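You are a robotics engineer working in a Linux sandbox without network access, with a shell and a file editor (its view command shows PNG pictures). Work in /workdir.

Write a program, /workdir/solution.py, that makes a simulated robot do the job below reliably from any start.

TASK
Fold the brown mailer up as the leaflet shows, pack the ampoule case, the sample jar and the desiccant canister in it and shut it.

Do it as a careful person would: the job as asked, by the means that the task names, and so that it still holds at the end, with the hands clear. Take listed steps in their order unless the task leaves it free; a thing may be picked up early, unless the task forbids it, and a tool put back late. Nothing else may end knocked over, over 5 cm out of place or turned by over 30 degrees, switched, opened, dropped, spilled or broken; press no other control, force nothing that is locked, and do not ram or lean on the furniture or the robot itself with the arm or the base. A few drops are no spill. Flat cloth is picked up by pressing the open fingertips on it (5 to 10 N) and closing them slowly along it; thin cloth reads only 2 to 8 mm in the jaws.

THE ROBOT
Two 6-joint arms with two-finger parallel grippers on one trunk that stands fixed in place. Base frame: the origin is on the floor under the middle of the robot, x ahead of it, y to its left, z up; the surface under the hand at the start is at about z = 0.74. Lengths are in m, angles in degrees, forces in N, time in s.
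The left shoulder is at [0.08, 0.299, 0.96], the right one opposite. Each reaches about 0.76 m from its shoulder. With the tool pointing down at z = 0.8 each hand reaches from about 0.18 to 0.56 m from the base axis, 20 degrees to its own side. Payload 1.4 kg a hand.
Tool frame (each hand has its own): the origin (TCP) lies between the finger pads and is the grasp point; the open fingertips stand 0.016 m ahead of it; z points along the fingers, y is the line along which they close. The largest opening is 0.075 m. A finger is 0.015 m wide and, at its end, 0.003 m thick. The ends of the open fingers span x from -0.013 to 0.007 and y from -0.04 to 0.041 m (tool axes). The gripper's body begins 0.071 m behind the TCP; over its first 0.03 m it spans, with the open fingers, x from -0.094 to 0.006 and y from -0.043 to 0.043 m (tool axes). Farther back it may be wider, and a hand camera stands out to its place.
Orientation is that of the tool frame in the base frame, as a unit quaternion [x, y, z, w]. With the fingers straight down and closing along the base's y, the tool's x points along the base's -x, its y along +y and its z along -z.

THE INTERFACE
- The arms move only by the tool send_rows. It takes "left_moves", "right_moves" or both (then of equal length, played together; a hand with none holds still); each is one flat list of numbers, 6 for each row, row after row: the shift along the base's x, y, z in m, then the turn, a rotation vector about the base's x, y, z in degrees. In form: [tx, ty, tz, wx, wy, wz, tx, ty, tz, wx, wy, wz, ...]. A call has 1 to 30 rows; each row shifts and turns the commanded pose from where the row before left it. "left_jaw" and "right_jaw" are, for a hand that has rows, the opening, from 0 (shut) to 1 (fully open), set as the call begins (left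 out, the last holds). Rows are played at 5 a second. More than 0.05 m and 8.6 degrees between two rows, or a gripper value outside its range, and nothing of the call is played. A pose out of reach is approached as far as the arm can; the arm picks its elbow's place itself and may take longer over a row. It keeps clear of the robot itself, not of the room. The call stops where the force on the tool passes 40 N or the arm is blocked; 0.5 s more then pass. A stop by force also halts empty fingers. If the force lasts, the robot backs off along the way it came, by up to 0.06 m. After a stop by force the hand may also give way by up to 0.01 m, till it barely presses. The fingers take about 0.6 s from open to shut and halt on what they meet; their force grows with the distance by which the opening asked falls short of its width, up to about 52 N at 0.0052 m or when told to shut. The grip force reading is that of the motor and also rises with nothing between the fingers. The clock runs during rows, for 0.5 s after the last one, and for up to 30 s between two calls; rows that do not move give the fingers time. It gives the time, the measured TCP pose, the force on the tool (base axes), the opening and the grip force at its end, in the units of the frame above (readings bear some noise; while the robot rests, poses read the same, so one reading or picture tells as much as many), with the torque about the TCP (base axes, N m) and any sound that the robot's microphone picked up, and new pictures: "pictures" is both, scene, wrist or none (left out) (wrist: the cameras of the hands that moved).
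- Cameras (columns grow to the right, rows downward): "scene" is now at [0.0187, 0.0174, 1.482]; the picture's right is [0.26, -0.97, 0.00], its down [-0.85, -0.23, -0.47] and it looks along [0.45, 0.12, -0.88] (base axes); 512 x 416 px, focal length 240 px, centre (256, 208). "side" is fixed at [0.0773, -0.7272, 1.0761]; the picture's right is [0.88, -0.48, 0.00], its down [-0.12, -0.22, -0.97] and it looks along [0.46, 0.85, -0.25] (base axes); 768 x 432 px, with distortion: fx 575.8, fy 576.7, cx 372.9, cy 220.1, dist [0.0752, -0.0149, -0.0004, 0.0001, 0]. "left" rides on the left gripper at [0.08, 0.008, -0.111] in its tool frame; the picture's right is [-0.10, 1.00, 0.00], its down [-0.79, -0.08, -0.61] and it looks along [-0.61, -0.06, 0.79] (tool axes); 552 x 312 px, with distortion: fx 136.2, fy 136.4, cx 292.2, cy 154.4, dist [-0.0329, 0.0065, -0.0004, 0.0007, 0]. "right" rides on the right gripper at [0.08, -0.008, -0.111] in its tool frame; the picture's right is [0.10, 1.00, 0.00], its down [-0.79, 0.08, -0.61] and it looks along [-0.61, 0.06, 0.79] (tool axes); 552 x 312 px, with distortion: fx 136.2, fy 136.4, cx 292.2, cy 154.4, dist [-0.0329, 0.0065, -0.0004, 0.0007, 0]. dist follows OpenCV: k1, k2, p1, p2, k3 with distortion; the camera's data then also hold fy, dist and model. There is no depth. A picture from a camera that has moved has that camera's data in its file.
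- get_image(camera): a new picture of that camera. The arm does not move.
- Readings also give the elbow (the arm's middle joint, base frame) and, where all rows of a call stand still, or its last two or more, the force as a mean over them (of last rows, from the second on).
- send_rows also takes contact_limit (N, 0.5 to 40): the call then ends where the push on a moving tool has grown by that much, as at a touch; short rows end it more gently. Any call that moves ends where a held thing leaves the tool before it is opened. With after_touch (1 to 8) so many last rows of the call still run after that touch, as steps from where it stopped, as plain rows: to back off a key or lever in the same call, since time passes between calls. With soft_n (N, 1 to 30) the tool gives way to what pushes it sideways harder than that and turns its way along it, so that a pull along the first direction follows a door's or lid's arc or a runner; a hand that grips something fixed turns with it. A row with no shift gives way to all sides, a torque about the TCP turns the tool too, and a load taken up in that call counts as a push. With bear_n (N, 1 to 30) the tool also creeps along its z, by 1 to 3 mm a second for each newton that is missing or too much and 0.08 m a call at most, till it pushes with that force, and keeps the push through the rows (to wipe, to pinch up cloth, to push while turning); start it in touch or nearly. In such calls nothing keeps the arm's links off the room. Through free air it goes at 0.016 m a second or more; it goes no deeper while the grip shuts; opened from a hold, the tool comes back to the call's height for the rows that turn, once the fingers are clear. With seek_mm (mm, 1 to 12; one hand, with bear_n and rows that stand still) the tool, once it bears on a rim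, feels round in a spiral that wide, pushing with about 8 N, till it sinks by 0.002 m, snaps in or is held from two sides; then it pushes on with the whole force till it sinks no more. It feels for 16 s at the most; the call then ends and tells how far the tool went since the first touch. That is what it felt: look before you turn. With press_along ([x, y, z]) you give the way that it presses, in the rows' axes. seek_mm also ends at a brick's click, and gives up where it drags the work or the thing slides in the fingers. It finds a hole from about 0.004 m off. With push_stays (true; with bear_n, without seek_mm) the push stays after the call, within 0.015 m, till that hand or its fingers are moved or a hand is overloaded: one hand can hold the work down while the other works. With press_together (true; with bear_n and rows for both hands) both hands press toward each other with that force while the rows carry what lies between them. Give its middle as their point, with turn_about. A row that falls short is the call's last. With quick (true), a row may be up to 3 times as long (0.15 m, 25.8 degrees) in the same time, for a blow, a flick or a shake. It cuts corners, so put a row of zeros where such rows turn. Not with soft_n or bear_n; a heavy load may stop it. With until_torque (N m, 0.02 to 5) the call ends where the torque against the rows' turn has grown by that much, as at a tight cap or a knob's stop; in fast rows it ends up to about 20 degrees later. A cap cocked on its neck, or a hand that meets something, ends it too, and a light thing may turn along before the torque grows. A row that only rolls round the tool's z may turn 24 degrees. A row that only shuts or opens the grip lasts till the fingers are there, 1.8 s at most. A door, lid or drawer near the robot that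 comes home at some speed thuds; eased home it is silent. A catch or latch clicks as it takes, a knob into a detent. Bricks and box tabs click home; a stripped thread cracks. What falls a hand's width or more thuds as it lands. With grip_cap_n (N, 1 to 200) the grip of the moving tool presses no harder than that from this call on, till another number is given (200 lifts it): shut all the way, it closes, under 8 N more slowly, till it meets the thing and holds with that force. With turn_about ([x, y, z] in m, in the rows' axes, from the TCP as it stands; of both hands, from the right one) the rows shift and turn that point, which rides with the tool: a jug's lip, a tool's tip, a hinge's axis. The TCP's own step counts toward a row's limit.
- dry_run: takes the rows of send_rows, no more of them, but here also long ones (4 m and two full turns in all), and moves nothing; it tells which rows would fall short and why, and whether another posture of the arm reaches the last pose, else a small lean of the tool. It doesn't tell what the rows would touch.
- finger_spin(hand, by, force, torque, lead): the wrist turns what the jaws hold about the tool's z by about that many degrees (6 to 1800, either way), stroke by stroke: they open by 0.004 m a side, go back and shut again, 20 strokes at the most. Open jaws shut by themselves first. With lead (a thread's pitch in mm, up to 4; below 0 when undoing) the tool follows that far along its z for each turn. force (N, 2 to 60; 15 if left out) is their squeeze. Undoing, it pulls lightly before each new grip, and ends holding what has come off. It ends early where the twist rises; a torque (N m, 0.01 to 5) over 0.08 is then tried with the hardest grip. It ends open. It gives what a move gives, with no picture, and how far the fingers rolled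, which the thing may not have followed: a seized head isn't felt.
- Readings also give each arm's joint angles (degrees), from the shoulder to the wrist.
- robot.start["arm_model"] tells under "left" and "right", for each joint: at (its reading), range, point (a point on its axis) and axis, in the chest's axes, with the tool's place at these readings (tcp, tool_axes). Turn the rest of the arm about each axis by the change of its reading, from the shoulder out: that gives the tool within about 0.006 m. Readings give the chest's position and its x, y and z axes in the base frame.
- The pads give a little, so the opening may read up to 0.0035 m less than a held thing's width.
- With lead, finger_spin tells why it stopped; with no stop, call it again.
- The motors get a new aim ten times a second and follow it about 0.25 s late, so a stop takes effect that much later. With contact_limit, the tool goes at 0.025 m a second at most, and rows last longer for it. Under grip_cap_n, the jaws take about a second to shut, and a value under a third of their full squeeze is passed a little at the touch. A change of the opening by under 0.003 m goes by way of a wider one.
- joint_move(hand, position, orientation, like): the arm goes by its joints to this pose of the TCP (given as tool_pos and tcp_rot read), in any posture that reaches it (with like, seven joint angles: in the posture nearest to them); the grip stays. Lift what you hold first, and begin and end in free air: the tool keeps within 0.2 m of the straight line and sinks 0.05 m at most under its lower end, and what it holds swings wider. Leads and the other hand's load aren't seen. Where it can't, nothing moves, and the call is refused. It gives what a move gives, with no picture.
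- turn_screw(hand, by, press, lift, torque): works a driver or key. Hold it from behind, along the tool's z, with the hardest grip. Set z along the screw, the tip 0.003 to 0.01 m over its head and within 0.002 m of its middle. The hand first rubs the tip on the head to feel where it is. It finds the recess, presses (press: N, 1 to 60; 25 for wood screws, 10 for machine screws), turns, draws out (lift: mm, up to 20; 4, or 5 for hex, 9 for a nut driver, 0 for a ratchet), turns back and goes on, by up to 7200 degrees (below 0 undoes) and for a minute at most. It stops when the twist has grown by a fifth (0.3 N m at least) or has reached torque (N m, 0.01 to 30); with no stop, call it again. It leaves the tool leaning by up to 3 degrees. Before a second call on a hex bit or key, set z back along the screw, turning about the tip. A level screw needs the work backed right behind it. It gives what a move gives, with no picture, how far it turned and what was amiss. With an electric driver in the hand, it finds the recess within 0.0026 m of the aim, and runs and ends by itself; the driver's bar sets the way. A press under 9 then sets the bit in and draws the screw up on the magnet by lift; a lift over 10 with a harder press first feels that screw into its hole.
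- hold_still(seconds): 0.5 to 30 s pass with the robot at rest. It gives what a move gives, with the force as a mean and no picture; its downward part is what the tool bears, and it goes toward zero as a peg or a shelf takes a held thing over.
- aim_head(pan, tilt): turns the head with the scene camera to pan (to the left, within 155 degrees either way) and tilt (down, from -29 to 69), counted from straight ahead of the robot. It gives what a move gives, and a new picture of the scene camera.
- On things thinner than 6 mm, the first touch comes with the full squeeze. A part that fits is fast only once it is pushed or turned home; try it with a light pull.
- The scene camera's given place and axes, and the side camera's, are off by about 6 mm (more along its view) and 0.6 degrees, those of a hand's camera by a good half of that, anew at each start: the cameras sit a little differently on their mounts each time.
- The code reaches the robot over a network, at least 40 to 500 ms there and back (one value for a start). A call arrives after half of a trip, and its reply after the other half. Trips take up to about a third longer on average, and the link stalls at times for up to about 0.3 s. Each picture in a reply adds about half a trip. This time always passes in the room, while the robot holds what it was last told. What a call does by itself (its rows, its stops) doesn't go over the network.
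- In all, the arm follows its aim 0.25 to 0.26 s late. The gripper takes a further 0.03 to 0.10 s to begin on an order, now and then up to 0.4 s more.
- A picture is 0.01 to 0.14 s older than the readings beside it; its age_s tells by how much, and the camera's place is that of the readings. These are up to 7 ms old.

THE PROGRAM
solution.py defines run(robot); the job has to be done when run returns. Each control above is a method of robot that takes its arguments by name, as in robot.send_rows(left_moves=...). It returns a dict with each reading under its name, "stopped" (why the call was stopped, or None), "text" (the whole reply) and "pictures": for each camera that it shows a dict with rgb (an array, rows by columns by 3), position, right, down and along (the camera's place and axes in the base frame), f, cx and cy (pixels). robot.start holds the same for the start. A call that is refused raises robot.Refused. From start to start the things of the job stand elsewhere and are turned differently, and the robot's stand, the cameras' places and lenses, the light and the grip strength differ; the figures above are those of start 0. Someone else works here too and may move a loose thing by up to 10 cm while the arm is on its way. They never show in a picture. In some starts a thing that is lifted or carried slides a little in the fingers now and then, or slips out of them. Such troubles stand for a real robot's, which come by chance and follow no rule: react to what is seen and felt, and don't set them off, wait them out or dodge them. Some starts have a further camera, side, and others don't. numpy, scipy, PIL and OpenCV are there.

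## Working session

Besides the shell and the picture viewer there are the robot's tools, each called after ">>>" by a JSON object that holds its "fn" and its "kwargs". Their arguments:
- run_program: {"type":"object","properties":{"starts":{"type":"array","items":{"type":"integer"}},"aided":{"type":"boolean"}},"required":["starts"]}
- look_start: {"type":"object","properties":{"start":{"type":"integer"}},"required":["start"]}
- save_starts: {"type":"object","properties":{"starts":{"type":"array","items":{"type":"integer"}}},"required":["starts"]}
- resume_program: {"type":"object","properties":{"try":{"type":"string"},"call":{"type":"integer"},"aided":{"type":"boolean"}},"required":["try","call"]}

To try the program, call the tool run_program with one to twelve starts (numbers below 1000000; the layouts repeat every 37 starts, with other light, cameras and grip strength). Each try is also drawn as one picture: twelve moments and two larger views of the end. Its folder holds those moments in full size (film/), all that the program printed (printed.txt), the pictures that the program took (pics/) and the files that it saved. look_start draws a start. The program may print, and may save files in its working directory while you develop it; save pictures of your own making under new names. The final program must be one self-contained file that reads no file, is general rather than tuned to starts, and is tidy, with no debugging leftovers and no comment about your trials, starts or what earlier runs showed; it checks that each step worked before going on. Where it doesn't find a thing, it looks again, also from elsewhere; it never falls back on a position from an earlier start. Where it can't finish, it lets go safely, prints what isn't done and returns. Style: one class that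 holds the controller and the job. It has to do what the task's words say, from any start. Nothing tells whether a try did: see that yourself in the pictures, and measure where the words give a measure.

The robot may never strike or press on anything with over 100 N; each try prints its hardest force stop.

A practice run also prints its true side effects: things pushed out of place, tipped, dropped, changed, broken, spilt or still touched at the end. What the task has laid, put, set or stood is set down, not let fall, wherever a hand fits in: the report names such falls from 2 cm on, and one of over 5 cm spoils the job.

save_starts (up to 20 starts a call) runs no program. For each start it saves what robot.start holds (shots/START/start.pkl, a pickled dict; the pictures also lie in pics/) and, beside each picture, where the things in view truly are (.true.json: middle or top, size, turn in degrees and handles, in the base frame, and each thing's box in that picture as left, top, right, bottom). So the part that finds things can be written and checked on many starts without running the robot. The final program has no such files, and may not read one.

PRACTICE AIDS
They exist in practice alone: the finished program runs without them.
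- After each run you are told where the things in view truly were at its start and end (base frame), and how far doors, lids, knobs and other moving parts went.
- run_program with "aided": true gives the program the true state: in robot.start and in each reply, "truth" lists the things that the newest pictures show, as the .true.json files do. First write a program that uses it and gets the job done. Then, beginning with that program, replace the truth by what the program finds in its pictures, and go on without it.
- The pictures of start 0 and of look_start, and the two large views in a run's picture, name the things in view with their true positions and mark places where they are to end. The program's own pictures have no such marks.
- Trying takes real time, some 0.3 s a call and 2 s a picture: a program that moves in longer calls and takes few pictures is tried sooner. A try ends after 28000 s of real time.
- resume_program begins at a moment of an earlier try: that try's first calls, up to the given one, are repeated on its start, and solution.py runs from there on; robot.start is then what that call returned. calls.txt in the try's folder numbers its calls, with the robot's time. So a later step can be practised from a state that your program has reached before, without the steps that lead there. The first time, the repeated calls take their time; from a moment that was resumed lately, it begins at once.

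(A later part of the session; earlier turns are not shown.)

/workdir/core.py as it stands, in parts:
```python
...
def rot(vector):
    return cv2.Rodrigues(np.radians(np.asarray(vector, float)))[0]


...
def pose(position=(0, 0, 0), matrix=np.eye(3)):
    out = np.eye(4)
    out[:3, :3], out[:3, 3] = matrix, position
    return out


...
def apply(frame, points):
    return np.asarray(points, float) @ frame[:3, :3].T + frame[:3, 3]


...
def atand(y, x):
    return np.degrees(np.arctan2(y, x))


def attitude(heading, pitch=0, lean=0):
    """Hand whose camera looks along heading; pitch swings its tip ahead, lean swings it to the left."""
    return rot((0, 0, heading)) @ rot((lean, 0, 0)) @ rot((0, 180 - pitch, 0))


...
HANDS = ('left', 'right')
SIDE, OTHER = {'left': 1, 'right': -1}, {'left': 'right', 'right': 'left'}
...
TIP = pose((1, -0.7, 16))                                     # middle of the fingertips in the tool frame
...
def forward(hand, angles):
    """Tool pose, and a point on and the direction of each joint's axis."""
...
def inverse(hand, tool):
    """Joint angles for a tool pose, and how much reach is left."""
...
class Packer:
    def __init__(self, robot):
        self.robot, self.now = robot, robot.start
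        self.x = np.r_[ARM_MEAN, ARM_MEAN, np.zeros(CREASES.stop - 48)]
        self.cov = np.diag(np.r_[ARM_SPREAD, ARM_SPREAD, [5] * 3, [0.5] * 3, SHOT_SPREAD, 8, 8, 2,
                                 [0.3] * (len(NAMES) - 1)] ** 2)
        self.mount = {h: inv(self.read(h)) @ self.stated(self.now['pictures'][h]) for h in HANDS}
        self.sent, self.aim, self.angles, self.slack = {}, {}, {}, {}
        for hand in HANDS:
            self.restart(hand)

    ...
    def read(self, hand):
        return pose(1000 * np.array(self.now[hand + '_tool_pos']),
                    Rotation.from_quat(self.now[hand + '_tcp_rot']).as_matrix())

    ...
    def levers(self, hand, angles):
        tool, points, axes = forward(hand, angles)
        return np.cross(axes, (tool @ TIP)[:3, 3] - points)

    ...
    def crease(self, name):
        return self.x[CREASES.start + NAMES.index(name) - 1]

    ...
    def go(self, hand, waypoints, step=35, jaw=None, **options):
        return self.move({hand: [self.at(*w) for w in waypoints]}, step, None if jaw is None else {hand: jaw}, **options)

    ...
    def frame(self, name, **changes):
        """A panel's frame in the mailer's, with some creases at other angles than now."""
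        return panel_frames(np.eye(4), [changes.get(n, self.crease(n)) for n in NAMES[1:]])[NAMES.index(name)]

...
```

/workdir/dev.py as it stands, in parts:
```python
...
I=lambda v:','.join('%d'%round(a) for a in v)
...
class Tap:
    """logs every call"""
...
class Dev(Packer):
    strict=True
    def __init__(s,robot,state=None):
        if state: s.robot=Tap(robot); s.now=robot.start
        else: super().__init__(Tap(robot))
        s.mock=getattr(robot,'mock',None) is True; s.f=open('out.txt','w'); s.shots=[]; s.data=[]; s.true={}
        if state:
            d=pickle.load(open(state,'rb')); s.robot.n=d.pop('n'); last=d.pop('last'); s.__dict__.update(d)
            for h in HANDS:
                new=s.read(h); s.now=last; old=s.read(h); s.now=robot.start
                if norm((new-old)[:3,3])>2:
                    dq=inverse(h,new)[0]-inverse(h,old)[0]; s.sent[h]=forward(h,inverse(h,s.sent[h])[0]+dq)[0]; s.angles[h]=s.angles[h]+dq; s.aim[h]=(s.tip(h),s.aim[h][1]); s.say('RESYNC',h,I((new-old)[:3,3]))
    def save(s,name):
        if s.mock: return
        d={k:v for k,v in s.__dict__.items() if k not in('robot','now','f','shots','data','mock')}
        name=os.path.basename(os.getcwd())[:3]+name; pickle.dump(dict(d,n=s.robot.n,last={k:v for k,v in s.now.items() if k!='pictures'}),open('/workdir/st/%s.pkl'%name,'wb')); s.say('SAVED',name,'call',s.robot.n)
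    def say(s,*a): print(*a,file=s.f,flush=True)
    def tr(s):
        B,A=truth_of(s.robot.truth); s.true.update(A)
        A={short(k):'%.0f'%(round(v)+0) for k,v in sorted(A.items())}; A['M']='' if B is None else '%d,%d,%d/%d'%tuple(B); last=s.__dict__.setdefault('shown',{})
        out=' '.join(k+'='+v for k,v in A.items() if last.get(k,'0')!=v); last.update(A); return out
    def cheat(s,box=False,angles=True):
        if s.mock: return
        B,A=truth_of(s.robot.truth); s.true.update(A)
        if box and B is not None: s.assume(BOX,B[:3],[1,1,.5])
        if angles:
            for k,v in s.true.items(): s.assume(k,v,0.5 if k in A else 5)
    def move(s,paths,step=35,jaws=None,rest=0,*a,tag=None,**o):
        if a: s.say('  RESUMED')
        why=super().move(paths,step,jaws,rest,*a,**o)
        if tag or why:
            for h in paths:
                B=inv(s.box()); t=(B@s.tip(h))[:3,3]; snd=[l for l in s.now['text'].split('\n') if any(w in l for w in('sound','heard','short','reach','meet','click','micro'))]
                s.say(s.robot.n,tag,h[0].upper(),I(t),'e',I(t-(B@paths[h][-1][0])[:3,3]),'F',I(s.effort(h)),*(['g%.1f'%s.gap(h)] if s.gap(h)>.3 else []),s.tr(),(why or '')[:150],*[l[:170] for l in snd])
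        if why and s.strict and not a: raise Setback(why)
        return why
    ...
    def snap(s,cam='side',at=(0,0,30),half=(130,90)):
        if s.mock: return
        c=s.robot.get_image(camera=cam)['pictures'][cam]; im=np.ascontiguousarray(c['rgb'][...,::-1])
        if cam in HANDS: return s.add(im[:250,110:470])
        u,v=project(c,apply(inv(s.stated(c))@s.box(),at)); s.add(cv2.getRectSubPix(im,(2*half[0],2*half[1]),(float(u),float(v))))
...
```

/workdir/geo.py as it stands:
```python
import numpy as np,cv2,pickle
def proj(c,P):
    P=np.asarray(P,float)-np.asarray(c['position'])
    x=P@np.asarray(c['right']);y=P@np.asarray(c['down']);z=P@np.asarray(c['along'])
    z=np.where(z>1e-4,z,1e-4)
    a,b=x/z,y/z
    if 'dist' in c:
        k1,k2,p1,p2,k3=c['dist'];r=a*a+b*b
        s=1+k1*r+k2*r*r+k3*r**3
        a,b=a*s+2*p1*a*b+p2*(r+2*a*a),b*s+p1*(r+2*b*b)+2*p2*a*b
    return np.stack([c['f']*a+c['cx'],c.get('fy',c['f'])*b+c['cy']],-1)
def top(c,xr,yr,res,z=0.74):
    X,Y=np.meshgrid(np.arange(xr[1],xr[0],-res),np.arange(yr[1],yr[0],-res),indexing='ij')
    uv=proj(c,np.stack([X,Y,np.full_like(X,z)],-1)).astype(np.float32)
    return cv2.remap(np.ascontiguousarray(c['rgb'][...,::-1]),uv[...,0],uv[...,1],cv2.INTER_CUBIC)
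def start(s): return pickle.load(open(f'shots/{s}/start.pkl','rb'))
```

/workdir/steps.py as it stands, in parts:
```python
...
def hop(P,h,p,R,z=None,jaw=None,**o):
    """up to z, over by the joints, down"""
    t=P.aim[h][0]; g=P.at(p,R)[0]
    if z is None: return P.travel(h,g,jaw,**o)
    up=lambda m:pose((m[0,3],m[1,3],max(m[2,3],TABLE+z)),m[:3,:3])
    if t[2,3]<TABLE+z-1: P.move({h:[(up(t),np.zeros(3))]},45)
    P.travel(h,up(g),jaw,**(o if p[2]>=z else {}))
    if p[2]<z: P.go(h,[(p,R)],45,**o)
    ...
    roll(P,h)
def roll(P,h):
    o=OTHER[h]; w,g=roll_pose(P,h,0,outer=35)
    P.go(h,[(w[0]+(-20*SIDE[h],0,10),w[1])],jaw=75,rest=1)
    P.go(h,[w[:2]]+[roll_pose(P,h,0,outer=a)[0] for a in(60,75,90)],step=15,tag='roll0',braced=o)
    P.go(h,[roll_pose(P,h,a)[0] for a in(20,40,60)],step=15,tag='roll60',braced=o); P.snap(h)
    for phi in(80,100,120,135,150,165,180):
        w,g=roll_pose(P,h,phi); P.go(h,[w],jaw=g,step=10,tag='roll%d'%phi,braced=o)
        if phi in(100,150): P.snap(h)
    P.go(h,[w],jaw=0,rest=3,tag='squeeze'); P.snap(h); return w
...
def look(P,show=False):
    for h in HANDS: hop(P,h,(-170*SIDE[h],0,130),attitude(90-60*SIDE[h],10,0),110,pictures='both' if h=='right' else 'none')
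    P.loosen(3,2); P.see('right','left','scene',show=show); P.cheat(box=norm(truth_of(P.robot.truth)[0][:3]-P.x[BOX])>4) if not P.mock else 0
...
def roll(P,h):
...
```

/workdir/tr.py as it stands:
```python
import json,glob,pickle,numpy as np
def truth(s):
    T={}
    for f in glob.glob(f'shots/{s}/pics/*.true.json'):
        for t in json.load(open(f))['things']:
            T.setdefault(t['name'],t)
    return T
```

```bash
cd /workdir && python - <<'E'
import pickle,numpy as np
from core import *
np.set_printoptions(precision=1,suppress=True,linewidth=200)
d=pickle.load(open('st/040a2.pkl','rb')); S=d['sent']['right'].copy()
L=pickle.load(open('runs/042_start36/log.pkl','rb'))
for i,(n,k,r) in enumerate(L[:38]):
    if 'right_moves' in k:
        for row in np.reshape(k['right_moves'],(-1,6)): S=pose(S[:3,3]+1000*row[:3],rot(row[3:])@S[:3,:3])
        M=pose(1000*np.array(r['right_tool_pos']),Rotation.from_quat(r['right_tcp_rot']).as_matrix())
        print(47+i,len(k['right_moves'])//6,M[:3,3],'dq',inverse('right',S)[0]-inverse('right',M)[0],'q',inverse('right',M)[0],r['right_force'],np.array(r['right_elbow'])*1e3)
E
python - <<'E'
import cv2,numpy as np,glob
f=sorted(glob.glob('/workdir/runs/042_start36/film/*'));print(f)
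im=[cv2.imread(x) for x in f[7:10]]; print(im[0].shape); cv2.imwrite('/workdir/v/a.png',np.hstack(im))
E
```

```text
47 3 [ 353.8 -232.   844.4] dq [-0.6 -1.8 -0.9  1.7  1.1 -0.1] q [ -7.   27.7 112.5  45.1  49.6  -8. ] [3.5, -1.1, -1.3] [ 200.5 -314.6 1194.8]
48 2 [ 354.3 -232.1  915.9] dq [-0.5 -1.3 -2.2  1.4  0.8 -0.5] q [ -6.9  20.2 104.9  60.1  49.9  -7.6] [0.2, -0.2, -2.2] [ 169.1 -310.9 1206.2]
49 10 [ 282.6 -303.6  920.9] dq [-1.  -1.1 -0.8  0.1  0.3 -2.8] q [  6.3  -3.7 121.5  60.6  89.7 -40.5] [2.9, -0.1, 1.1] [  60.7 -301.1 1224. ]
58 6 [403.  -88.8 880.1] dq [-0.7 -0.9 -0.   0.1 -0.4 -1.5] q [ 31.8  29.9  88.6  50.4  84.1 -24.9] [-5.3, -3.5, -1.1] [ 185.3 -218.9 1188.7]
60 8 [ 309.9 -100.2  832.4] dq [-1.5 -1.9 -0.3  0.8 -0.5 -1.3] q [ 21.6  13.4 133.4  10.6  56.1   1.8] [2.6, 1.0, -0.7] [ 136.7 -268.9 1220.4]
64 2 [289.8 -90.4 796.9] dq [-0.8 -1.   0.3  0.4  0.5 -1. ] q [ 24.9  17.8 139.7  -1.6  57.3   5.4] [1.0, -0.4, 1.5] [ 151.7 -255.2 1214.7]
65 4 [280.2 -40.1 769.5] dq [-1.  -1.1 -0.9 -0.4  1.4 -1.4] q [ 33.9  26.9 136.8 -11.6  60.   15. ] [-5.0, -4.2, 3.3] [ 176.5 -223.5 1195.2]
66 3 [308.7 -57.7 775.3] dq [-1.1 -1.3 -1.9 -4.1  0.8 -2.4] q [ 28.5  28.7 129.    0.3  58.3  10.2] [-3.9, -5.1, 3.2] [ 190.6 -231.1 1192.4]
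67 3 [344.8 -62.7 768.8] dq [-0.5 -1.2 -1.7 -5.4 -2.  -2. ] q [ 25.9  33.8 120.3   6.1  59.6   7.5] [-8.5, -8.8, 3.0] [ 211.3 -225.6 1178.7]
68 3 [359.2 -60.6 769.3] dq [ 0.7 -1.3 -2.7 -7.5 -4.2 -0.8] q [ 25.8  34.5 118.1   6.   61.3   7.7] [-3.6, -10.8, 2.3] [ 211.7 -224.9 1175.2]
69 3 [381.4 -35.4 786.8] dq [ 0.5 -0.7 -1.5 -5.4 -3.5 -1. ] q [ 27.   34.7 114.7   3.3  59.5   8.7] [-4.7, -9.4, 4.0] [ 210.5 -220.5 1179.9]
70 3 [352.8  10.6 787. ] dq [-1.1 -0.1 -0.9 -2.  -0.2 -1.1] q [ 32.9  37.9 110.6   5.1  55.9  13.1] [-6.0, -4.5, 4.2] [ 213.9 -201.5 1168. ]
72 6 [366.1 -29.7 780.9] dq [-1.4 -2.2  0.6 -0.2  2.1 -2.2] q [ 27.4  36.1 115.2   3.1  55.6   8.3] [1.6, 2.9, -0.8] [ 215.6 -221.7 1173.1]
73 2 [371.  -75.1 795.1] dq [-1.4 -2.4 -0.   1.7  0.1 -1.9] q [ 21.5  31.  118.2   8.6  55.5   1.6] [2.3, 1.3, -2.2] [ 204.4 -242.1 1187.7]
74 11 [506.4 -97.3 798.3] dq [-0.6  0.1 -1.2  1.2  0.5 -1.3] q [  8.8  45.8 108.8 -19.9  48.3  39.9] [-4.4, 0.9, 1.9] [ 266.1 -264.8 1143.4]
75 4 [507.  -46.8 769.9] dq [-0.1 -0.5 -0.8  0.9  1.3 -0.7] q [ 15.4  52.4 105.9 -27.7  53.1  46.2] [-1.3, -0.3, 2.8] [ 280.9 -238.8 1120.7]
76 3 [456.4 -51.5 770.6] dq [-0.5 -2.6  0.2  1.   0.2 -1.3] q [ 16.4  46.8 118.5 -33.1  52.7  46.8] [2.9, 0.0, -1.5] [ 263.7 -238.5 1139.5]
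77 3 [423.5 -44.6 774. ] dq [-0.4 -2.8  0.1  1.7  0.8 -1.1] q [ 18.8  43.6 126.9 -39.9  54.   48.8] [1.3, -0.1, 0.0] [ 253.2 -234.4 1152.9]
78 4 [417.3  -7.4 782.6] dq [-0.6 -1.2 -0.4  2.   1.  -1.2] q [ 25.   43.2 127.3 -44.7  59.9  53.9] [-1.7, -0.4, 2.7] [ 241.5 -213.  1151. ]
79 3 [430.8  12.6 781.7] dq [-0.6 -1.  -0.4  2.3  0.9 -0.9] q [ 27.   45.3 121.8 -41.8  61.9  55.1] [-2.5, -1.6, 1.5] [ 244.6 -206.1 1147. ]
81 5 [419.8 -38.3 777.6] dq [-1.1 -2.5 -0.8  2.3  0.3 -1.9] q [ 20.3  42.7 128.7 -42.6  56.3  50.1] [-1.8, -0.1, -1.2] [ 247.9 -227.4 1153.7]
82 2 [422.7 -81.9 797.6] dq [-0.6 -2.6  0.1  2.3  0.5 -1.6] q [ 13.4  36.7 131.4 -36.1  51.4  44.5] [1.3, 1.0, -3.1] [ 229.5 -258.3 1171.3]
['/workdir/runs/042_start36/film/00_134s.png', '/workdir/runs/042_start36/film/01_142s.png', '/workdir/runs/042_start36/film/02_159s.png', '/workdir/runs/042_start36/film/03_161s.png', '/workdir/runs/042_start36/film/04_186s.png', '/workdir/runs/042_start36/film/05_197s.png', '/workdir/runs/042_start36/film/06_218s.png', '/workdir/runs/042_start36/film/07_229s.png', '/workdir/runs/042_start36/film/08_256s.png', '/workdir/runs/042_start36/film/09_272s.png', '/workdir/runs/042_start36/film/10_277s.png', '/workdir/runs/042_start36/film/11_277s.png']
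(400, 640, 3)
```

View /workdir/v/a.png

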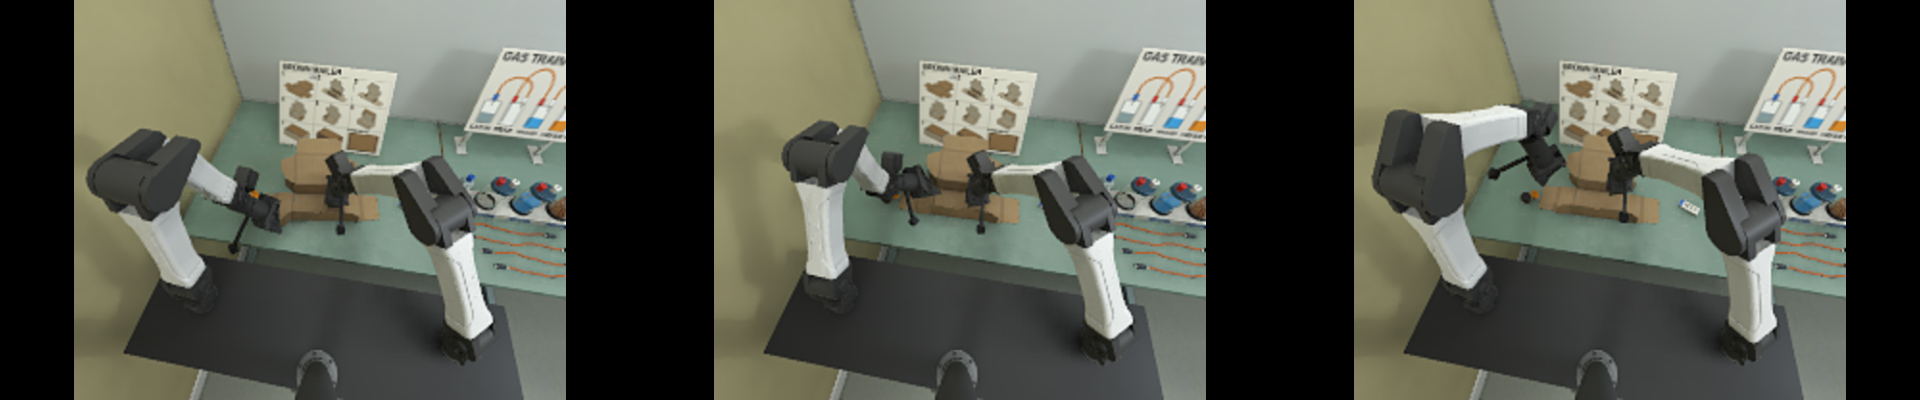

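```bash
cd /workdir && cat runs/034_start36/out.txt | head -20 | cut -c1-200; python - <<'E'
import pickle
from core import *
np.set_printoptions(precision=1,suppress=True,linewidth=200)
d=pickle.load(open('st/034t1.pkl','rb')); print(d['true'],d['x'][60:63],{h:d['aim'][h][0][:3,3] for h in HANDS})
s=open('dev.py').read()
if 'def resync' not in s:
    s=s.replace("    def save(s,name):","""    def resync(s,h):
        if s.mock: return
        old=s.sent[h]; s.sent[h]=forward(h,inverse(h,s.read(h))[0]+s.slack[h])[0]; s.say('resync',h,I((s.sent[h]-old)[:3,3]))
    def save(s,name):""")
    open('dev.py','w').write(s)
E
cat >> steps.py <<'E'
def pin(P,o,f=16,strokes=2,shut=55):
    s=-SIDE[o]; R=attitude(90+90*s,8); p=lambda z:(90*s,0,z)
    hop(P,o,p(85),R,100,jaw=75)
    for k in range(strokes):
        if k: P.go(o,[(p(58),R),(p(72),R)],15); P.go(o,[(p(72),R)],jaw=75,rest=1,tag='open')
        P.go(o,[(p(66),R),(p(60),R),(p(59),R,(0,0,-f))],10,tag='land')
        for g in(66,shut): P.go(o,[(p(57),R,(0,0,-f))],jaw=g,rest=1,tag='close')
E
sed -i 's/^def roll(P,h):\n    s=-SIDE\[h\]; o=OTHER/XX/' steps.py
python - <<'E'
s=open('/workdir/steps.py').read()
s=s.replace("def roll(P,h):\n    s=-SIDE[h]; o=OTHER[h]; a0","def roll(P,h,o=None):\n    s=-SIDE[h]; a0")
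open('/workdir/steps.py','w').write(s)
E
cat > exp.py <<'E'
from steps import *
STATE='/workdir/st/034t1.pkl'
def main(P):
    P.card=True
    look(P); P.resync('left'); P.resync('right')
    pin(P,'left'); P.snap(half=(80,55)); P.snap('left'); P.save('p1')
    w=roll(P,'right')
    P.go('right',[w[:2]],jaw=40,rest=4,tag='let'); P.snap('right')
E
python mock.py 36 | head -30
```

```text
140 grasp R 22,-69,28 e 7,-1,-2 F 1,-1,0 g2.0 back=61 front=63 Lbe=101 Lfe=92 Rfe=91 M=399,17,-90/0 
141 tilt R 70,-60,76 e 6,-3,-5 F 2,-3,7 g2.0 back=62 front=82 Rbe=94 Rout=46 Rrim=2 M=397,-16,-89/48 
142 tilt R 111,-52,87 e 0,5,3 F 5,-6,3 g2.0 back=74 lid=-28 Rinn=4 Rout=72 Rrim=5 M=405,-58,-63/81 
145 down R 21,-57,32 e 6,0,-2 F 1,-3,2 g2.0 front=83 Rinn=1 Rout=38 Rrim=1 M=403,17,-89/0 
147 off R 22,-57,88 e 7,-1,-6 F 0,-3,4 g30.0 front=78 M=404,17,-89/0 
SAVED 034t1 call 147
154 clamp L -46,-50,31 e 4,4,-5 F -4,-3,-3 g2.2 back=73 front=89 M=405,17,-89/0 
157 up R 102,-6,100 e 5,-6,-5 F -2,0,2 front=90 Rinn=3 Rout=84 Rrim=4 
161 roll60 R 92,-9,54 e 6,-9,-10 F -3,1,-2 g74.9 Rbe=97 Rinn=13 Rout=90 Rrim=56 
163 roll80 R 72,-8,50 e 0,-8,-6 F -4,1,-2 g55.9 Rbe=103 Rinn=18 Rrim=69 
164 roll100 R 72,-7,39 e 1,-7,-1 F -4,2,-4 g57.9 Rbe=101 Rinn=39 Rrim=63 
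166 roll120 R 73,-6,25 e 0,-6,-4 F -2,1,-3 g50.7 Rbe=94 Rinn=73 Rrim=54 
167 roll135 R 77,-6,21 e 0,-6,-4 F -1,1,-2 g41.2 Rbe=91 Rinn=92 Rout=89 Rrim=48 
168 roll150 R 80,-5,21 e 0,-5,-1 F -1,1,-3 g31.4 Rbe=89 Rinn=105 Rrim=44 
170 roll165 R 83,-6,19 e -1,-6,-1 F 0,1,-2 g22.3 Rinn=115 Rout=90 Rrim=45 
171 roll180 R 88,-5,19 e -2,-5,-1 F 0,2,-1 g13.1 back=74 Rbe=90 Rfe=90 Rinn=121 Rrim=51 
172 squeeze R 91,-5,18 e 1,-5,-1 F -1,2,-2 g8.3 Rinn=124 Rrim=55 
174 let R 83,-3,20 e -7,-3,1 F 1,2,-1 g27.2 back=75 Rbe=89 Rinn=114 Rrim=41 
176 None L -35,-50,33 e 15,4,-3 F 0,0,0 g2.2 front=89 Lout=4 Rbe=88 Rinn=92 Rout=87 Rrim=39 M=405,2,-90/4 stopped in row 1 (right hand): the held thing left the tool; the commanded pose is now the mea
SAVED 034b2 call 179
{'right wing': -0.0, 'lid': -28.4, 'tuck': -1.4, 'right back ear': 94.0, 'back': 73.8, 'right front ear': 90.7, 'right outer': 37.7, 'right rim': 1.2, 'right inner': 1.2, 'left wing': -0.0, 'front': 78.4, 'left back ear': 101.3, 'left front ear': 91.6, 'left outer': 0.0, 'left rim': -0.0, 'left inner': -0.0} [404.  17. -89.] {'left': array([290., 310., 910.]), 'right': array([345.1,   1.4, 833.4])}
[('l', array([-170.,   -0.,  130.]))] arms=-30 cmd=-28
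[('r', array([ 15., -59., 110.]))] arms=-26 cmd=-4 rreach=10 rlim=11
[('r', array([170.,   0., 130.]))] arms=-21 cmd=-8 rlim=19
land l:Lfe=-2 l:Lbe=-1
close l:Lfe=-3 l:Lbe=-1
close l:Lfe=-0 l:Lbe=1
[('l', array([-90.,  -0.,  72.]))] l:Lfe=-0 l:Lbe=1
land l:Lfe=-2 l:Lbe=-1
close l:Lfe=-3 l:Lbe=-1
close l:Lfe=-0 l:Lbe=1
up r:Rinn=-3
roll135 r:Rfe=3
roll150 r:Rfe=3
roll165 r:Rfe=3
roll180 arms=34 r:Rfe=3 r:Rbe=2
squeeze arms=34 r:Rfe=1 r:Rbe=-1
let arms=34 r:Rout=1
time 44
```

```bash
cd /workdir && sed -i "s/    look(P); P.resync('left')/    hop(P,'right',(170,0,130),attitude(150,10),110); look(P); P.resync('left')/" exp.py && python mock.py 36 | head -3
```

```text
[('r', array([ 15., -59., 110.]))] arms=38 rreach=10 rlim=11
[('r', array([170.,   0., 130.]))] rlim=19
land l:Lfe=-2 l:Lbe=-1
```

>>> {"fn": "resume_program", "kwargs": {"try": "034_start36", "call": 147, "aided": true}}

```text
start 36: the program ran to its end; ended at 339 s after 38 calls; force stops 0; side effects: sample box left front ear is still touched; sample box left back ear is still touched; sample box right inner is still touched; picture: runs/043_start36/film.png
truly, at the start (base frame, m): brown mailer middle [0.416, 0.098, 0.741], turned -179.0 degrees; ampoule case middle [0.468, -0.249, 0.749], turned -117.0 degrees; brown mailer inside top [0.416, 0.094, 0.743], turned -179.0 degrees; sample jar middle [0.409, 0.336, 0.752], turned 157.0 degrees; desiccant canister middle [0.53, 0.244, 0.748], turned 15.0 degrees; brown mailer right lid wing middle [0.314, -0.068, 0.741], turned to 0.0 degrees (shut 90.0, open 0.0); brown mailer lid middle [0.417, -0.067, 0.741], turned to -0.0 degrees (shut 90.0, open 0.0); brown mailer tuck flap middle [0.418, -0.144, 0.741], turned to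 -0.0 degrees (shut 90.0, open 0.0); brown mailer right back ear middle [0.303, 0.015, 0.741], turned to 0.0 degrees (shut 90.0, open 0.0); brown mailer back wall middle [0.416, 0.015, 0.741], turned to -0.0 degrees (shut 90.0, open 0.0); brown mailer right front ear middle [0.301, 0.178, 0.741], turned to -0.0 degrees (shut 90.0, open 0.0); brown mailer right outer wall middle [0.293, 0.097, 0.741], turned to -0.0 degrees (shut 90.0, open 0.0); brown mailer right wall top middle [0.261, 0.096, 0.741], turned to -0.0 degrees (shut 90.0, open 0.0); brown mailer right inner wall middle [0.229, 0.096, 0.741], turned to -0.0 degrees (shut 90.0, open 0.0); brown mailer left lid wing middle [0.52, -0.066, 0.741], turned to 0.0 degrees (shut 90.0, open 0.0); brown mailer front wall middle [0.415, 0.18, 0.741], turned to 0.0 degrees (shut 90.0, open 0.0)
truly, at the end (base frame, m): brown mailer middle [0.403, 0.019, 0.741], turned -88.0 degrees; ampoule case middle [0.468, -0.244, 0.749], turned -116.0 degrees; brown mailer inside top [0.407, 0.019, 0.743], turned -88.0 degrees; sample jar middle [0.409, 0.336, 0.752], turned 157.0 degrees; desiccant canister middle [0.509, 0.263, 0.748], turned -14.0 degrees; brown mailer right outer wall middle [0.405, -0.075, 0.771], turned to 88.6 degrees (shut 90.0, open 0.0); brown mailer right inner wall middle [0.405, -0.059, 0.776], turned to 95.7 degrees (shut 90.0, open 0.0); brown mailer right wall top middle [0.405, -0.073, 0.801], turned to 62.8 degrees (shut 90.0, open 0.0); brown mailer right front ear middle [0.376, -0.072, 0.769], turned to 89.5 degrees (shut 90.0, open 0.0); brown mailer right back ear middle [0.44, -0.071, 0.772], turned to 89.2 degrees (shut 90.0, open 0.0); brown mailer left front ear middle [0.371,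 0.106, 0.768], turned to 93.8 degrees (shut 90.0, open 0.0); brown mailer left back ear middle [0.436, 0.105, 0.772], turned to 102.0 degrees (shut 90.0, open 0.0); brown mailer left outer wall middle [0.399, 0.141, 0.742], turned to 0.4 degrees (shut 90.0, open 0.0); brown mailer left wall top middle [0.398, 0.174, 0.742], turned to -0.0 degrees (shut 90.0, open 0.0); brown mailer left lid wing middle [0.495, 0.125, 0.841], turned to -0.0 degrees (shut 90.0, open 0.0); brown mailer front wall middle [0.35, 0.017, 0.77], turned to 91.5 degrees (shut 90.0, open 0.0)
truly, parts that move: brown mailer right lid wing turns from 90 (shut) to 0 (open) degrees: 0 at the start, 0 to 0 on the way, 0 at the end; brown mailer lid turns from 90 (shut) to 0 (open) degrees: -0 at the start, -28.4 to -0 on the way, -28 at the end; brown mailer tuck flap turns from 90 (shut) to 0 (open) degrees: -0 at the start, -1.3 to -0 on the way, -1.3 at the end; brown mailer right back ear turns from 90 (shut) to 0 (open) degrees: 0 at the start, 0 to 94 on the way, 89.2 at the end; brown mailer back wall turns from 90 (shut) to 0 (open) degrees: -0 at the start, -0 to 85.7 on the way, 79.9 at the end; brown mailer right front ear turns from 90 (shut) to 0 (open) degrees: -0 at the start, -0 to 90.6 on the way, 89.5 at the end; brown mailer right outer wall turns from 90 (shut) to 0 (open) degrees: -0 at the start, -0 to 90.5 on the way, 88.6 at the end; brown mailer right wall top turns from 90 (shut) to 0 (open) degrees: -0 at the start, -0 to 73.7 on the way, 62.8 at the end
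```

```bash
cd /workdir && cut -c1-220 v/last.txt | head -70
```

```text
RESYNC right -1,-2,-3
  see right 285 151 404,17,-89
  see left 300 174 405,16,-89
  see scene 340 275 405,16,-89
resync left 4,-6,-10
resync right -4,-3,-2
155 land L -91,-2,61 e -1,-2,2 F 0,0,-16 g74.3 back=73 front=82 M=403,17,-89/0 
156 close L -90,-2,59 e 0,-2,2 F 0,0,-16 g65.5 back=76 front=88 Lbe=102 Lfe=93 
157 close L -90,-2,57 e 0,-2,0 F 0,0,-15 g55.1 back=80 front=93 Lfe=94 
159 open L -91,-2,75 e -1,-2,3 F 0,0,0 g75.1 back=77 front=78 Lbe=101 Lfe=91 
160 land L -90,1,61 e 0,1,2 F 0,-1,-14 g74.4 back=74 front=84 Lbe=102 Lfe=92 
161 close L -90,1,59 e 0,1,2 F 0,-1,-15 g65.2 back=80 front=89 Lfe=93 
162 close L -90,-1,58 e 0,-1,1 F 0,-1,-14 g54.8 back=86 front=93 
SAVED 043p1 call 164
167 up R 94,1,107 e -3,1,1 F 0,-1,2 Rinn=3 Rout=87 Rrim=4 
171 roll60 R 86,-1,60 e 0,-1,-4 F -1,0,-2 g74.7 Rinn=13 Rout=90 Rrim=50 
173 roll80 R 71,-1,52 e -1,-1,-3 F -3,0,-2 g56.0 Rinn=14 Rrim=70 M=402,17,-89/0 
174 roll100 R 69,-1,39 e -2,-1,0 F -2,1,-3 g57.9 front=92 Lfe=94 Rinn=30 Rout=89 Rrim=72 M=403,18,-89/0 
176 roll120 R 70,1,30 e -3,1,1 F -2,1,-3 g50.6 back=80 front=91 Rinn=47 Rrim=74 M=403,19,-88/0 
177 roll135 R 73,1,25 e -3,1,1 F 0,0,-2 g40.7 Rbe=92 Rinn=64 Rrim=72 
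178 roll150 R 78,2,21 e -2,2,0 F 0,0,-1 g28.6 front=92 Rbe=91 Rinn=83 Rrim=71 
180 roll165 R 82,2,20 e -3,2,0 F 1,-1,0 g20.4 Rbe=90 Rinn=96 Rrim=69 
181 roll180 R 87,2,20 e -3,2,0 F 0,0,0 g9.0 Rfe=90 Rinn=110 Rout=90 
182 squeeze R 87,2,20 e -3,2,0 F 0,0,0 g8.7 Rinn=111 
184 let R 86,2,21 e -4,2,2 F 0,0,-1 g39.7 Rbe=89 Rinn=96 Rout=89 Rrim=63 
```

```bash
cd /workdir && python - <<'E'
s=open('/workdir/steps.py').read()
i=s.index('def pin(')
s=s[:i]+'''def pin(P,o,f=16,strokes=2):
    s=-SIDE[o]; R=attitude(90+90*s,8); p=lambda z,v=0:(90*s,v,z)
    hop(P,o,p(85),R,100,jaw=75)
    for k in range(strokes):
        if k: P.go(o,[(p(58),R),(p(72),R)],15); P.go(o,[(p(72),R)],jaw=75,rest=1,tag='open')
        P.cheat(); df,db=(.96*(93-P.crease(n)) for n in('front','back'))
        v=(db-df)/2
        P.go(o,[(p(66,v),R),(p(60,v),R),(p(59,v),R,(0,0,-f))],10,tag='land')
        for t in(.5,1): P.go(o,[(p(57,v*(1-t)),R,(0,0,-f))],jaw=75-t*(df+db),rest=1,tag='close')
'''
open('/workdir/steps.py','w').write(s)
s=open('/workdir/dev.py').read()
s=s.replace("""last.update(A); return out""","""last.update(A); return out+''.join(' ?'+k for k in s.keys if k not in A)""")
s=s.replace("    strict=True\n","    strict=True; keys=(); peek=False\n")
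s=s.replace("""        if a: s.say('  RESUMED')
""","""        if a: s.say('  RESUMED')
        elif tag and s.peek: o.setdefault('pictures',s.peek)
""")
open('/workdir/dev.py','w').write(s)
E
cat > exp.py <<'E'
from steps import *
STATE='/workdir/st/034t1.pkl'
def main(P):
    P.card=True; P.keys=('back','front','Rrim'); P.peek='both'
    hop(P,'right',(170,0,130),attitude(150,10),110); look(P); P.resync('left'); P.resync('right')
    pin(P,'left'); P.snap(half=(80,55)); P.snap('left'); P.save('p1')
    w=roll(P,'right')
    P.go('right',[w[:2]],jaw=40,rest=4,tag='let'); P.snap('right')
E
python mock.py 36 | head -3
```

```text
[('r', array([ 15., -59., 110.]))] arms=38 rreach=10 rlim=11
[('r', array([170.,   0., 130.]))] rlim=19
land l:Lfe=-2 l:Lbe=-2
```

>>> {"fn": "resume_program", "kwargs": {"try": "034_start36", "call": 147, "aided": true}}

```text
start 36: the program ran to its end; ended at 339 s after 38 calls; force stops 0; side effects: sample box left front ear is still touched; sample box right inner is still touched; picture: runs/044_start36/film.png
truly, at the start (base frame, m): brown mailer middle [0.416, 0.098, 0.741], turned -179.0 degrees; ampoule case middle [0.468, -0.249, 0.749], turned -117.0 degrees; brown mailer inside top [0.416, 0.094, 0.743], turned -179.0 degrees; sample jar middle [0.409, 0.336, 0.752], turned 157.0 degrees; desiccant canister middle [0.53, 0.244, 0.748], turned 15.0 degrees; brown mailer right lid wing middle [0.314, -0.068, 0.741], turned to 0.0 degrees (shut 90.0, open 0.0); brown mailer lid middle [0.417, -0.067, 0.741], turned to -0.0 degrees (shut 90.0, open 0.0); brown mailer tuck flap middle [0.418, -0.144, 0.741], turned to -0.0 degrees (shut 90.0, open 0.0); brown mailer right back ear middle [0.303,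 0.015, 0.741], turned to 0.0 degrees (shut 90.0, open 0.0); brown mailer back wall middle [0.416, 0.015, 0.741], turned to -0.0 degrees (shut 90.0, open 0.0); brown mailer right front ear middle [0.301, 0.178, 0.741], turned to -0.0 degrees (shut 90.0, open 0.0); brown mailer right outer wall middle [0.293, 0.097, 0.741], turned to -0.0 degrees (shut 90.0, open 0.0); brown mailer right wall top middle [0.261, 0.096, 0.741], turned to -0.0 degrees (shut 90.0, open 0.0); brown mailer right inner wall middle [0.229, 0.096, 0.741], turned to -0.0 degrees (shut 90.0, open 0.0); brown mailer left lid wing middle [0.52, -0.066, 0.741], turned to 0.0 degrees (shut 90.0, open 0.0); brown mailer front wall middle [0.415, 0.18, 0.741], turned to 0.0 degrees (shut 90.0, open 0.0)
truly, at the end (base frame, m): brown mailer middle [0.405, 0.019, 0.741], turned -88.0 degrees; ampoule case middle [0.468, -0.244, 0.749], turned -116.0 degrees; brown mailer inside top [0.409, 0.019, 0.743], turned -88.0 degrees; sample jar middle [0.409, 0.336, 0.752], turned 157.0 degrees; desiccant canister middle [0.509, 0.263, 0.748], turned -14.0 degrees; brown mailer right inner wall middle [0.407, -0.052, 0.785], turned to 101.5 degrees (shut 90.0, open 0.0); brown mailer right wall top middle [0.408, -0.074, 0.802], turned to 35.2 degrees (shut 90.0, open 0.0); brown mailer right outer wall middle [0.408, -0.075, 0.771], turned to 88.7 degrees (shut 90.0, open 0.0); brown mailer right front ear middle [0.378, -0.072, 0.768], turned to 91.5 degrees (shut 90.0, open 0.0); brown mailer right back ear middle [0.45, -0.071, 0.776], turned to 88.9 degrees (shut 90.0, open 0.0); brown mailer left front ear middle [0.373, 0.105, 0.768], turned to 95.6 degrees (shut 90.0, open 0.0); brown mailer left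 back ear middle [0.446, 0.105, 0.776], turned to 101.2 degrees (shut 90.0, open 0.0); brown mailer left outer wall middle [0.402, 0.141, 0.742], turned to 0.8 degrees (shut 90.0, open 0.0); brown mailer left wall top middle [0.401, 0.173, 0.742], turned to -0.0 degrees (shut 90.0, open 0.0); brown mailer front wall middle [0.352, 0.017, 0.77], turned to 91.7 degrees (shut 90.0, open 0.0); brown mailer back wall middle [0.47, 0.02, 0.769], turned to 68.2 degrees (shut 90.0, open 0.0)
truly, parts that move: brown mailer right lid wing turns from 90 (shut) to 0 (open) degrees: 0 at the start, 0 to 0 on the way, 0 at the end; brown mailer lid turns from 90 (shut) to 0 (open) degrees: -0 at the start, -28.4 to -0 on the way, -28.4 at the end; brown mailer tuck flap turns from 90 (shut) to 0 (open) degrees: -0 at the start, -1.3 to -0 on the way, -1.3 at the end; brown mailer right back ear turns from 90 (shut) to 0 (open) degrees: 0 at the start, 0 to 102.2 on the way, 88.9 at the end; brown mailer back wall turns from 90 (shut) to 0 (open) degrees: -0 at the start, -0 to 74 on the way, 68.2 at the end; brown mailer right front ear turns from 90 (shut) to 0 (open) degrees: -0 at the start, -0 to 95.3 on the way, 91.5 at the end; brown mailer right outer wall turns from 90 (shut) to 0 (open) degrees: -0 at the start, -0 to 90.6 on the way, 88.7 at the end; brown mailer right wall top turns from 90 (shut) to 0 (open) degrees: -0 at the start, -0 to 66.1 on the way, 35.2 at the end
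```

```bash
cd /workdir && cut -c1-220 v/last.txt | head -70
```

```text
RESYNC right -1,-2,-3
  see right 286 149 404,17,-89
  see left 300 173 405,16,-89
  see scene 340 275 405,16,-89
resync left 4,-7,-9
resync right -4,-3,-2
155 land L -91,11,58 e -1,9,-1 F 0,-2,-12 g74.2 back=71 front=93 Lbe=106 Lfe=93 M=403,17,-89/0 
156 close L -91,3,57 e -1,2,0 F 0,-1,-14 g58.3 Lbe=101 
157 close L -91,-4,56 e -1,-4,-1 F 0,0,-15 g43.2  
159 open L -93,-2,74 e -3,-2,2 F 0,0,0 g74.8 front=78 Lfe=92 
160 land L -92,13,58 e -2,10,-1 F 0,-2,-12 g75.0 back=68 front=93 Lbe=104 Lfe=94 
161 close L -91,4,57 e -1,3,0 F 0,-1,-14 g56.4 Lbe=101 M=404,17,-89/0 
162 close L -91,-4,57 e -1,-4,0 F 0,0,-15 g39.5  
SAVED 044p1 call 164
167 up R 94,2,107 e -3,2,1 F 0,-1,2 Rinn=3 Rout=87 Rrim=4 ?back 
171 roll60 R 85,0,62 e 0,0,-3 F -1,0,-1 g74.7 Lout=1 Rbe=96 Rinn=13 Rout=90 Rrim=49 ?back 
173 roll80 R 70,-1,54 e -1,-1,-2 F -3,0,-2 g55.9 Rbe=102 Rinn=16 Rrim=66 
174 roll100 R 70,0,43 e -1,0,4 F -4,1,-5 g56.3 front=92 Rbe=101 Rinn=35 Rrim=62 
176 roll120 R 71,2,33 e -2,2,4 F -2,1,-4 g50.5 Lfe=95 Rbe=97 Rfe=95 Rinn=69 Rout=91 Rrim=50 M=405,18,-89/0 
177 roll135 R 74,3,30 e -3,3,5 F -2,1,-5 g40.8 Rbe=94 Rfe=94 Rinn=89 Rout=90 Rrim=43 
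178 roll150 R 77,3,30 e -3,3,9 F -2,2,-7 g32.1 Rbe=90 Rfe=92 Rinn=103 Rout=89 Rrim=38 
180 roll165 R 78,3,31 e -7,3,11 F 0,2,-6 g27.8 Rbe=89 Rinn=111 Rrim=35 
181 roll180 R 78,4,31 e -12,4,12 F 1,2,-5 g23.9 Lfe=96 Rbe=90 Rinn=115 Rout=90 Rrim=36 M=405,19,-88/0 
182 squeeze R 79,4,31 e -11,4,12 F 1,2,-5 g24.1 Rinn=114 Rrim=38 
184 let R 74,7,32 e -16,7,13 F 1,2,-5 g40.2 Rbe=89 Rinn=102 Rout=89 Rrim=35 
```

```bash
cd /workdir && python - <<'E'
s=open('/workdir/core.py').read()
s=s.replace("return np.cross(axes, (tool @ TIP)[:3, 3] - points)","return np.cross(axes, apply(tool @ TIP, self.touch[hand]) - points)")
s=s.replace("        self.sent, self.aim, self.angles, self.slack = {}, {}, {}, {}\n","        self.sent, self.aim, self.angles, self.slack = {}, {}, {}, {}\n        self.touch = {hand: np.zeros(3) for hand in HANDS}\n")
open('/workdir/core.py','w').write(s)
s=open('/workdir/dev.py').read()
s=s.replace("if state: s.robot=Tap(robot); s.now=robot.start","if state: s.robot=Tap(robot); s.now=robot.start; s.touch={h:np.zeros(3) for h in HANDS}")
open('/workdir/dev.py','w').write(s)
s=open('/workdir/steps.py').read()
i=s.index('def pin(')
s=s[:i]+'''def pin(P,o,f=17):
    s=-SIDE[o]; A=lambda lean:attitude(90+90*s,8,s*lean); P.cheat()
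    top=lambda w,a,r=21:apply(P.frame(o+' '+w+' ear',**{w:a}),((90+r)*s,109*(1 if w=='back' else -1),1.5))
    tb,tf=P.crease('back'),P.crease('front'); b1=top('back',92); gap=min(75,b1[1]-top('front',tf)[1]-3)
    def way(p,lean,gap,F=(0,0,0)):
        R=A(lean); y=R[:,1]*np.sign(R[1,1]); return (p-y*(gap+3)/2,R,F)
    b0=top('back',tb); w=way(b0+(0,0,25),-7,gap); hop(P,o,*w[:2],100,jaw=gap)
    P.touch[o]=np.array([0,np.sign(A(0)[1,1])*(gap+3)/2,0])
    P.go(o,[way(b0+(0,0,8),-7,gap),way(b0,-7,gap),way(b0,-7,gap,(0,0,-8))],10,tag='land')
    P.go(o,[way(top('back',a),-7,gap,(0,-1,-8)) for a in np.linspace(tb,92,4)[1:]],10,tag='back')
    P.touch[o]=np.zeros(3)
    lean=atand(top('front',tf)[2]-b1[2],gap)
    P.go(o,[way(b1,-lean,gap,(0,0,-f))],10,tag='both')
    end=b1[1]-top('front',93)[1]-4
    for t in(.5,1): P.go(o,[way(b1,-lean*(1-t),gap+t*(end-gap),(0,0,-f))],jaw=gap+t*(end-gap),rest=1,tag='close')
'''
open('/workdir/steps.py','w').write(s)
E
python - <<'E'
from core import *
for s in(1,-1):
    R=attitude(90+90*s,8,s*-7); y=R[:,1]*np.sign(R[1,1]); print(s,y)
E
python mock.py 36 | head -8
```

```text
1 [1.21551847e-16 9.92546152e-01 1.21869343e-01]
-1 [0.         0.99254615 0.12186934]
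[('r', array([ 15., -59., 110.]))] arms=38 rreach=10 rlim=11
[('r', array([170.,   0., 130.]))] rlim=19
land l:Lfe=-2 l:Lbe=-0
back l:Lfe=-3 l:Lbe=-3
both l:Lfe=-3 l:Lbe=-1
close l:Lfe=-3 l:Lbe=-1
close l:Lfe=-2 l:Lbe=-1
up r:Rinn=-3
```

```bash
cd /workdir && sed -i 's/A=lambda lean:attitude(90+90\*s,8,s\*lean); P.cheat()/A=lambda lean:attitude(90+90*s,8,-s*lean); P.cheat()/' steps.py && python mock.py 36 | head -8 | tail -6
```

```text
land l:Lbe=-0
back l:Lbe=-3 l:Lfe=4
both l:Lfe=-1 l:Lbe=-1
close l:Lfe=-3 l:Lbe=-1
close l:Lfe=-2 l:Lbe=-1
up r:Rinn=-3
```

>>> {"fn": "resume_program", "kwargs": {"try": "034_start36", "call": 147, "aided": true}}

```text
start 36: the program ran to its end; ended at 339 s after 39 calls; force stops 0; side effects: sample box left front ear is still touched; sample box right inner is still touched; picture: runs/045_start36/film.png
truly, at the start (base frame, m): brown mailer middle [0.416, 0.098, 0.741], turned -179.0 degrees; ampoule case middle [0.468, -0.249, 0.749], turned -117.0 degrees; brown mailer inside top [0.416, 0.094, 0.743], turned -179.0 degrees; sample jar middle [0.409, 0.336, 0.752], turned 157.0 degrees; desiccant canister middle [0.53, 0.244, 0.748], turned 15.0 degrees; brown mailer right lid wing middle [0.314, -0.068, 0.741], turned to 0.0 degrees (shut 90.0, open 0.0); brown mailer lid middle [0.417, -0.067, 0.741], turned to -0.0 degrees (shut 90.0, open 0.0); brown mailer tuck flap middle [0.418, -0.144, 0.741], turned to -0.0 degrees (shut 90.0, open 0.0); brown mailer right back ear middle [0.303, 0.015, 0.741], turned to 0.0 degrees (shut 90.0, open 0.0); brown mailer back wall middle [0.416, 0.015, 0.741], turned to -0.0 degrees (shut 90.0, open 0.0); brown mailer right front ear middle [0.301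, 0.178, 0.741], turned to -0.0 degrees (shut 90.0, open 0.0); brown mailer right outer wall middle [0.293, 0.097, 0.741], turned to -0.0 degrees (shut 90.0, open 0.0); brown mailer right wall top middle [0.261, 0.096, 0.741], turned to -0.0 degrees (shut 90.0, open 0.0); brown mailer right inner wall middle [0.229, 0.096, 0.741], turned to -0.0 degrees (shut 90.0, open 0.0); brown mailer left lid wing middle [0.52, -0.066, 0.741], turned to 0.0 degrees (shut 90.0, open 0.0); brown mailer front wall middle [0.415, 0.18, 0.741], turned to 0.0 degrees (shut 90.0, open 0.0)
truly, at the end (base frame, m): brown mailer middle [0.405, 0.02, 0.741], turned -89.0 degrees; ampoule case middle [0.468, -0.244, 0.749], turned -116.0 degrees; brown mailer inside top [0.409, 0.02, 0.743], turned -89.0 degrees; sample jar middle [0.409, 0.336, 0.752], turned 157.0 degrees; desiccant canister middle [0.509, 0.263, 0.748], turned -14.0 degrees; brown mailer right outer wall middle [0.407, -0.074, 0.771], turned to 88.9 degrees (shut 90.0, open 0.0); brown mailer right inner wall middle [0.406, -0.059, 0.777], turned to 103.2 degrees (shut 90.0, open 0.0); brown mailer right wall top middle [0.407, -0.072, 0.802], turned to 55.9 degrees (shut 90.0, open 0.0); brown mailer right front ear middle [0.377, -0.071, 0.768], turned to 89.8 degrees (shut 90.0, open 0.0); brown mailer right back ear middle [0.442, -0.07, 0.773], turned to 89.2 degrees (shut 90.0, open 0.0); brown mailer left front ear middle [0.373, 0.108, 0.768], turned to 92.7 degrees (shut 90.0, open 0.0); brown mailer left back ear middle [0.438, 0.106, 0.773], turned to 101.1 degrees (shut 90.0, open 0.0); brown mailer left outer wall middle [0.401, 0.142, 0.742], turned to 0.6 degrees (shut 90.0, open 0.0); brown mailer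 left wall top middle [0.401, 0.174, 0.742], turned to -0.0 degrees (shut 90.0, open 0.0); brown mailer front wall middle [0.351, 0.018, 0.77], turned to 91.5 degrees (shut 90.0, open 0.0); brown mailer left lid wing middle [0.497, 0.125, 0.841], turned to -0.0 degrees (shut 90.0, open 0.0)
truly, parts that move: brown mailer right lid wing turns from 90 (shut) to 0 (open) degrees: 0 at the start, 0 to 0 on the way, 0 at the end; brown mailer lid turns from 90 (shut) to 0 (open) degrees: -0 at the start, -28.4 to -0 on the way, -27.6 at the end; brown mailer tuck flap turns from 90 (shut) to 0 (open) degrees: -0 at the start, -1.3 to -0 on the way, -1.3 at the end; brown mailer right back ear turns from 90 (shut) to 0 (open) degrees: 0 at the start, 0 to 94 on the way, 89.2 at the end; brown mailer back wall turns from 90 (shut) to 0 (open) degrees: -0 at the start, -0 to 92.6 on the way, 79.5 at the end; brown mailer right front ear turns from 90 (shut) to 0 (open) degrees: -0 at the start, -0 to 90.6 on the way, 89.8 at the end; brown mailer right outer wall turns from 90 (shut) to 0 (open) degrees: -0 at the start, -0 to 90.5 on the way, 88.9 at the end; brown mailer right wall top turns from 90 (shut) to 0 (open) degrees: -0 at the start, -0 to 70.2 on the way, 55.9 at the end
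```

```bash
cd /workdir && cut -c1-220 v/last.txt | tail -n +6 | head -70
```

```text
resync right -4,-3,-2
155 land L -89,6,66 e -4,-5,1 F 0,0,-7 g72.8 back=75 Lbe=102 M=403,17,-89/0 
156 back L -88,-11,61 e -2,-4,1 F 0,-1,-7 g73.4 back=93 Lbe=104 
157 both L -90,-9,60 e -4,-3,2 F 0,0,-17 g73.2 Lbe=103 Lfe=91 
158 close L -89,-6,59 e -3,-3,2 F 0,0,-18 g64.6 back=92 front=87 Lfe=92 
159 close L -89,-4,58 e -3,-5,2 F 0,0,-17 g57.5 front=92 
SAVED 045p1 call 161
164 up R 95,2,106 e -2,2,1 F 0,-1,1 Lbe=102 Lout=1 Rinn=3 Rout=86 Rrim=4 M=403,17,-89/1 ?back ?front 
168 roll60 R 86,-1,60 e 0,-1,-4 F 0,-1,-1 g75.2 Rinn=13 Rout=90 Rrim=49 M=403,17,-89/0 ?back ?front 
170 roll80 R 70,0,53 e -1,0,-3 F -3,0,-2 g56.2 Rinn=15 Rrim=69 ?back ?front 
171 roll100 R 71,0,44 e 0,0,4 F -5,2,-5 g56.3 Lbe=101 Rinn=26 Rrim=70 ?back ?front 
173 roll120 R 73,3,27 e 0,3,-2 F -1,-1,0 g50.3 back=79 Lfe=93 Rbe=93 Rinn=57 Rout=89 M=404,18,-88/0 
174 roll135 R 74,3,24 e -2,3,0 F 0,-1,-1 g40.5 Rbe=92 Rinn=70 Rrim=69 M=404,19,-88/0 
175 roll150 R 78,4,23 e -2,4,1 F 0,-1,-1 g30.4 Rbe=90 Rinn=84 Rrim=67 
  RESUMED
179 roll165 R 81,4,21 e -4,4,1 F 1,-1,0 g20.0 Lfe=94 Rbe=89 Rfe=90 Rinn=105 Rrim=60 M=404,20,-88/0 ?back 
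  RESUMED
182 roll180 R 88,4,21 e -2,4,1 F 0,-1,0 g9.1 Lfe=92 Rbe=90 Rinn=118 Rout=90 Rrim=61 M=405,20,-89/0 ?back 
183 squeeze R 88,4,21 e -2,4,1 F 0,-1,0 g8.4  ?back 
185 let R 88,4,21 e -2,4,1 F 0,-1,0 g40.4 Lfe=93 Rbe=89 Rinn=103 Rout=89 Rrim=56 ?back 
```

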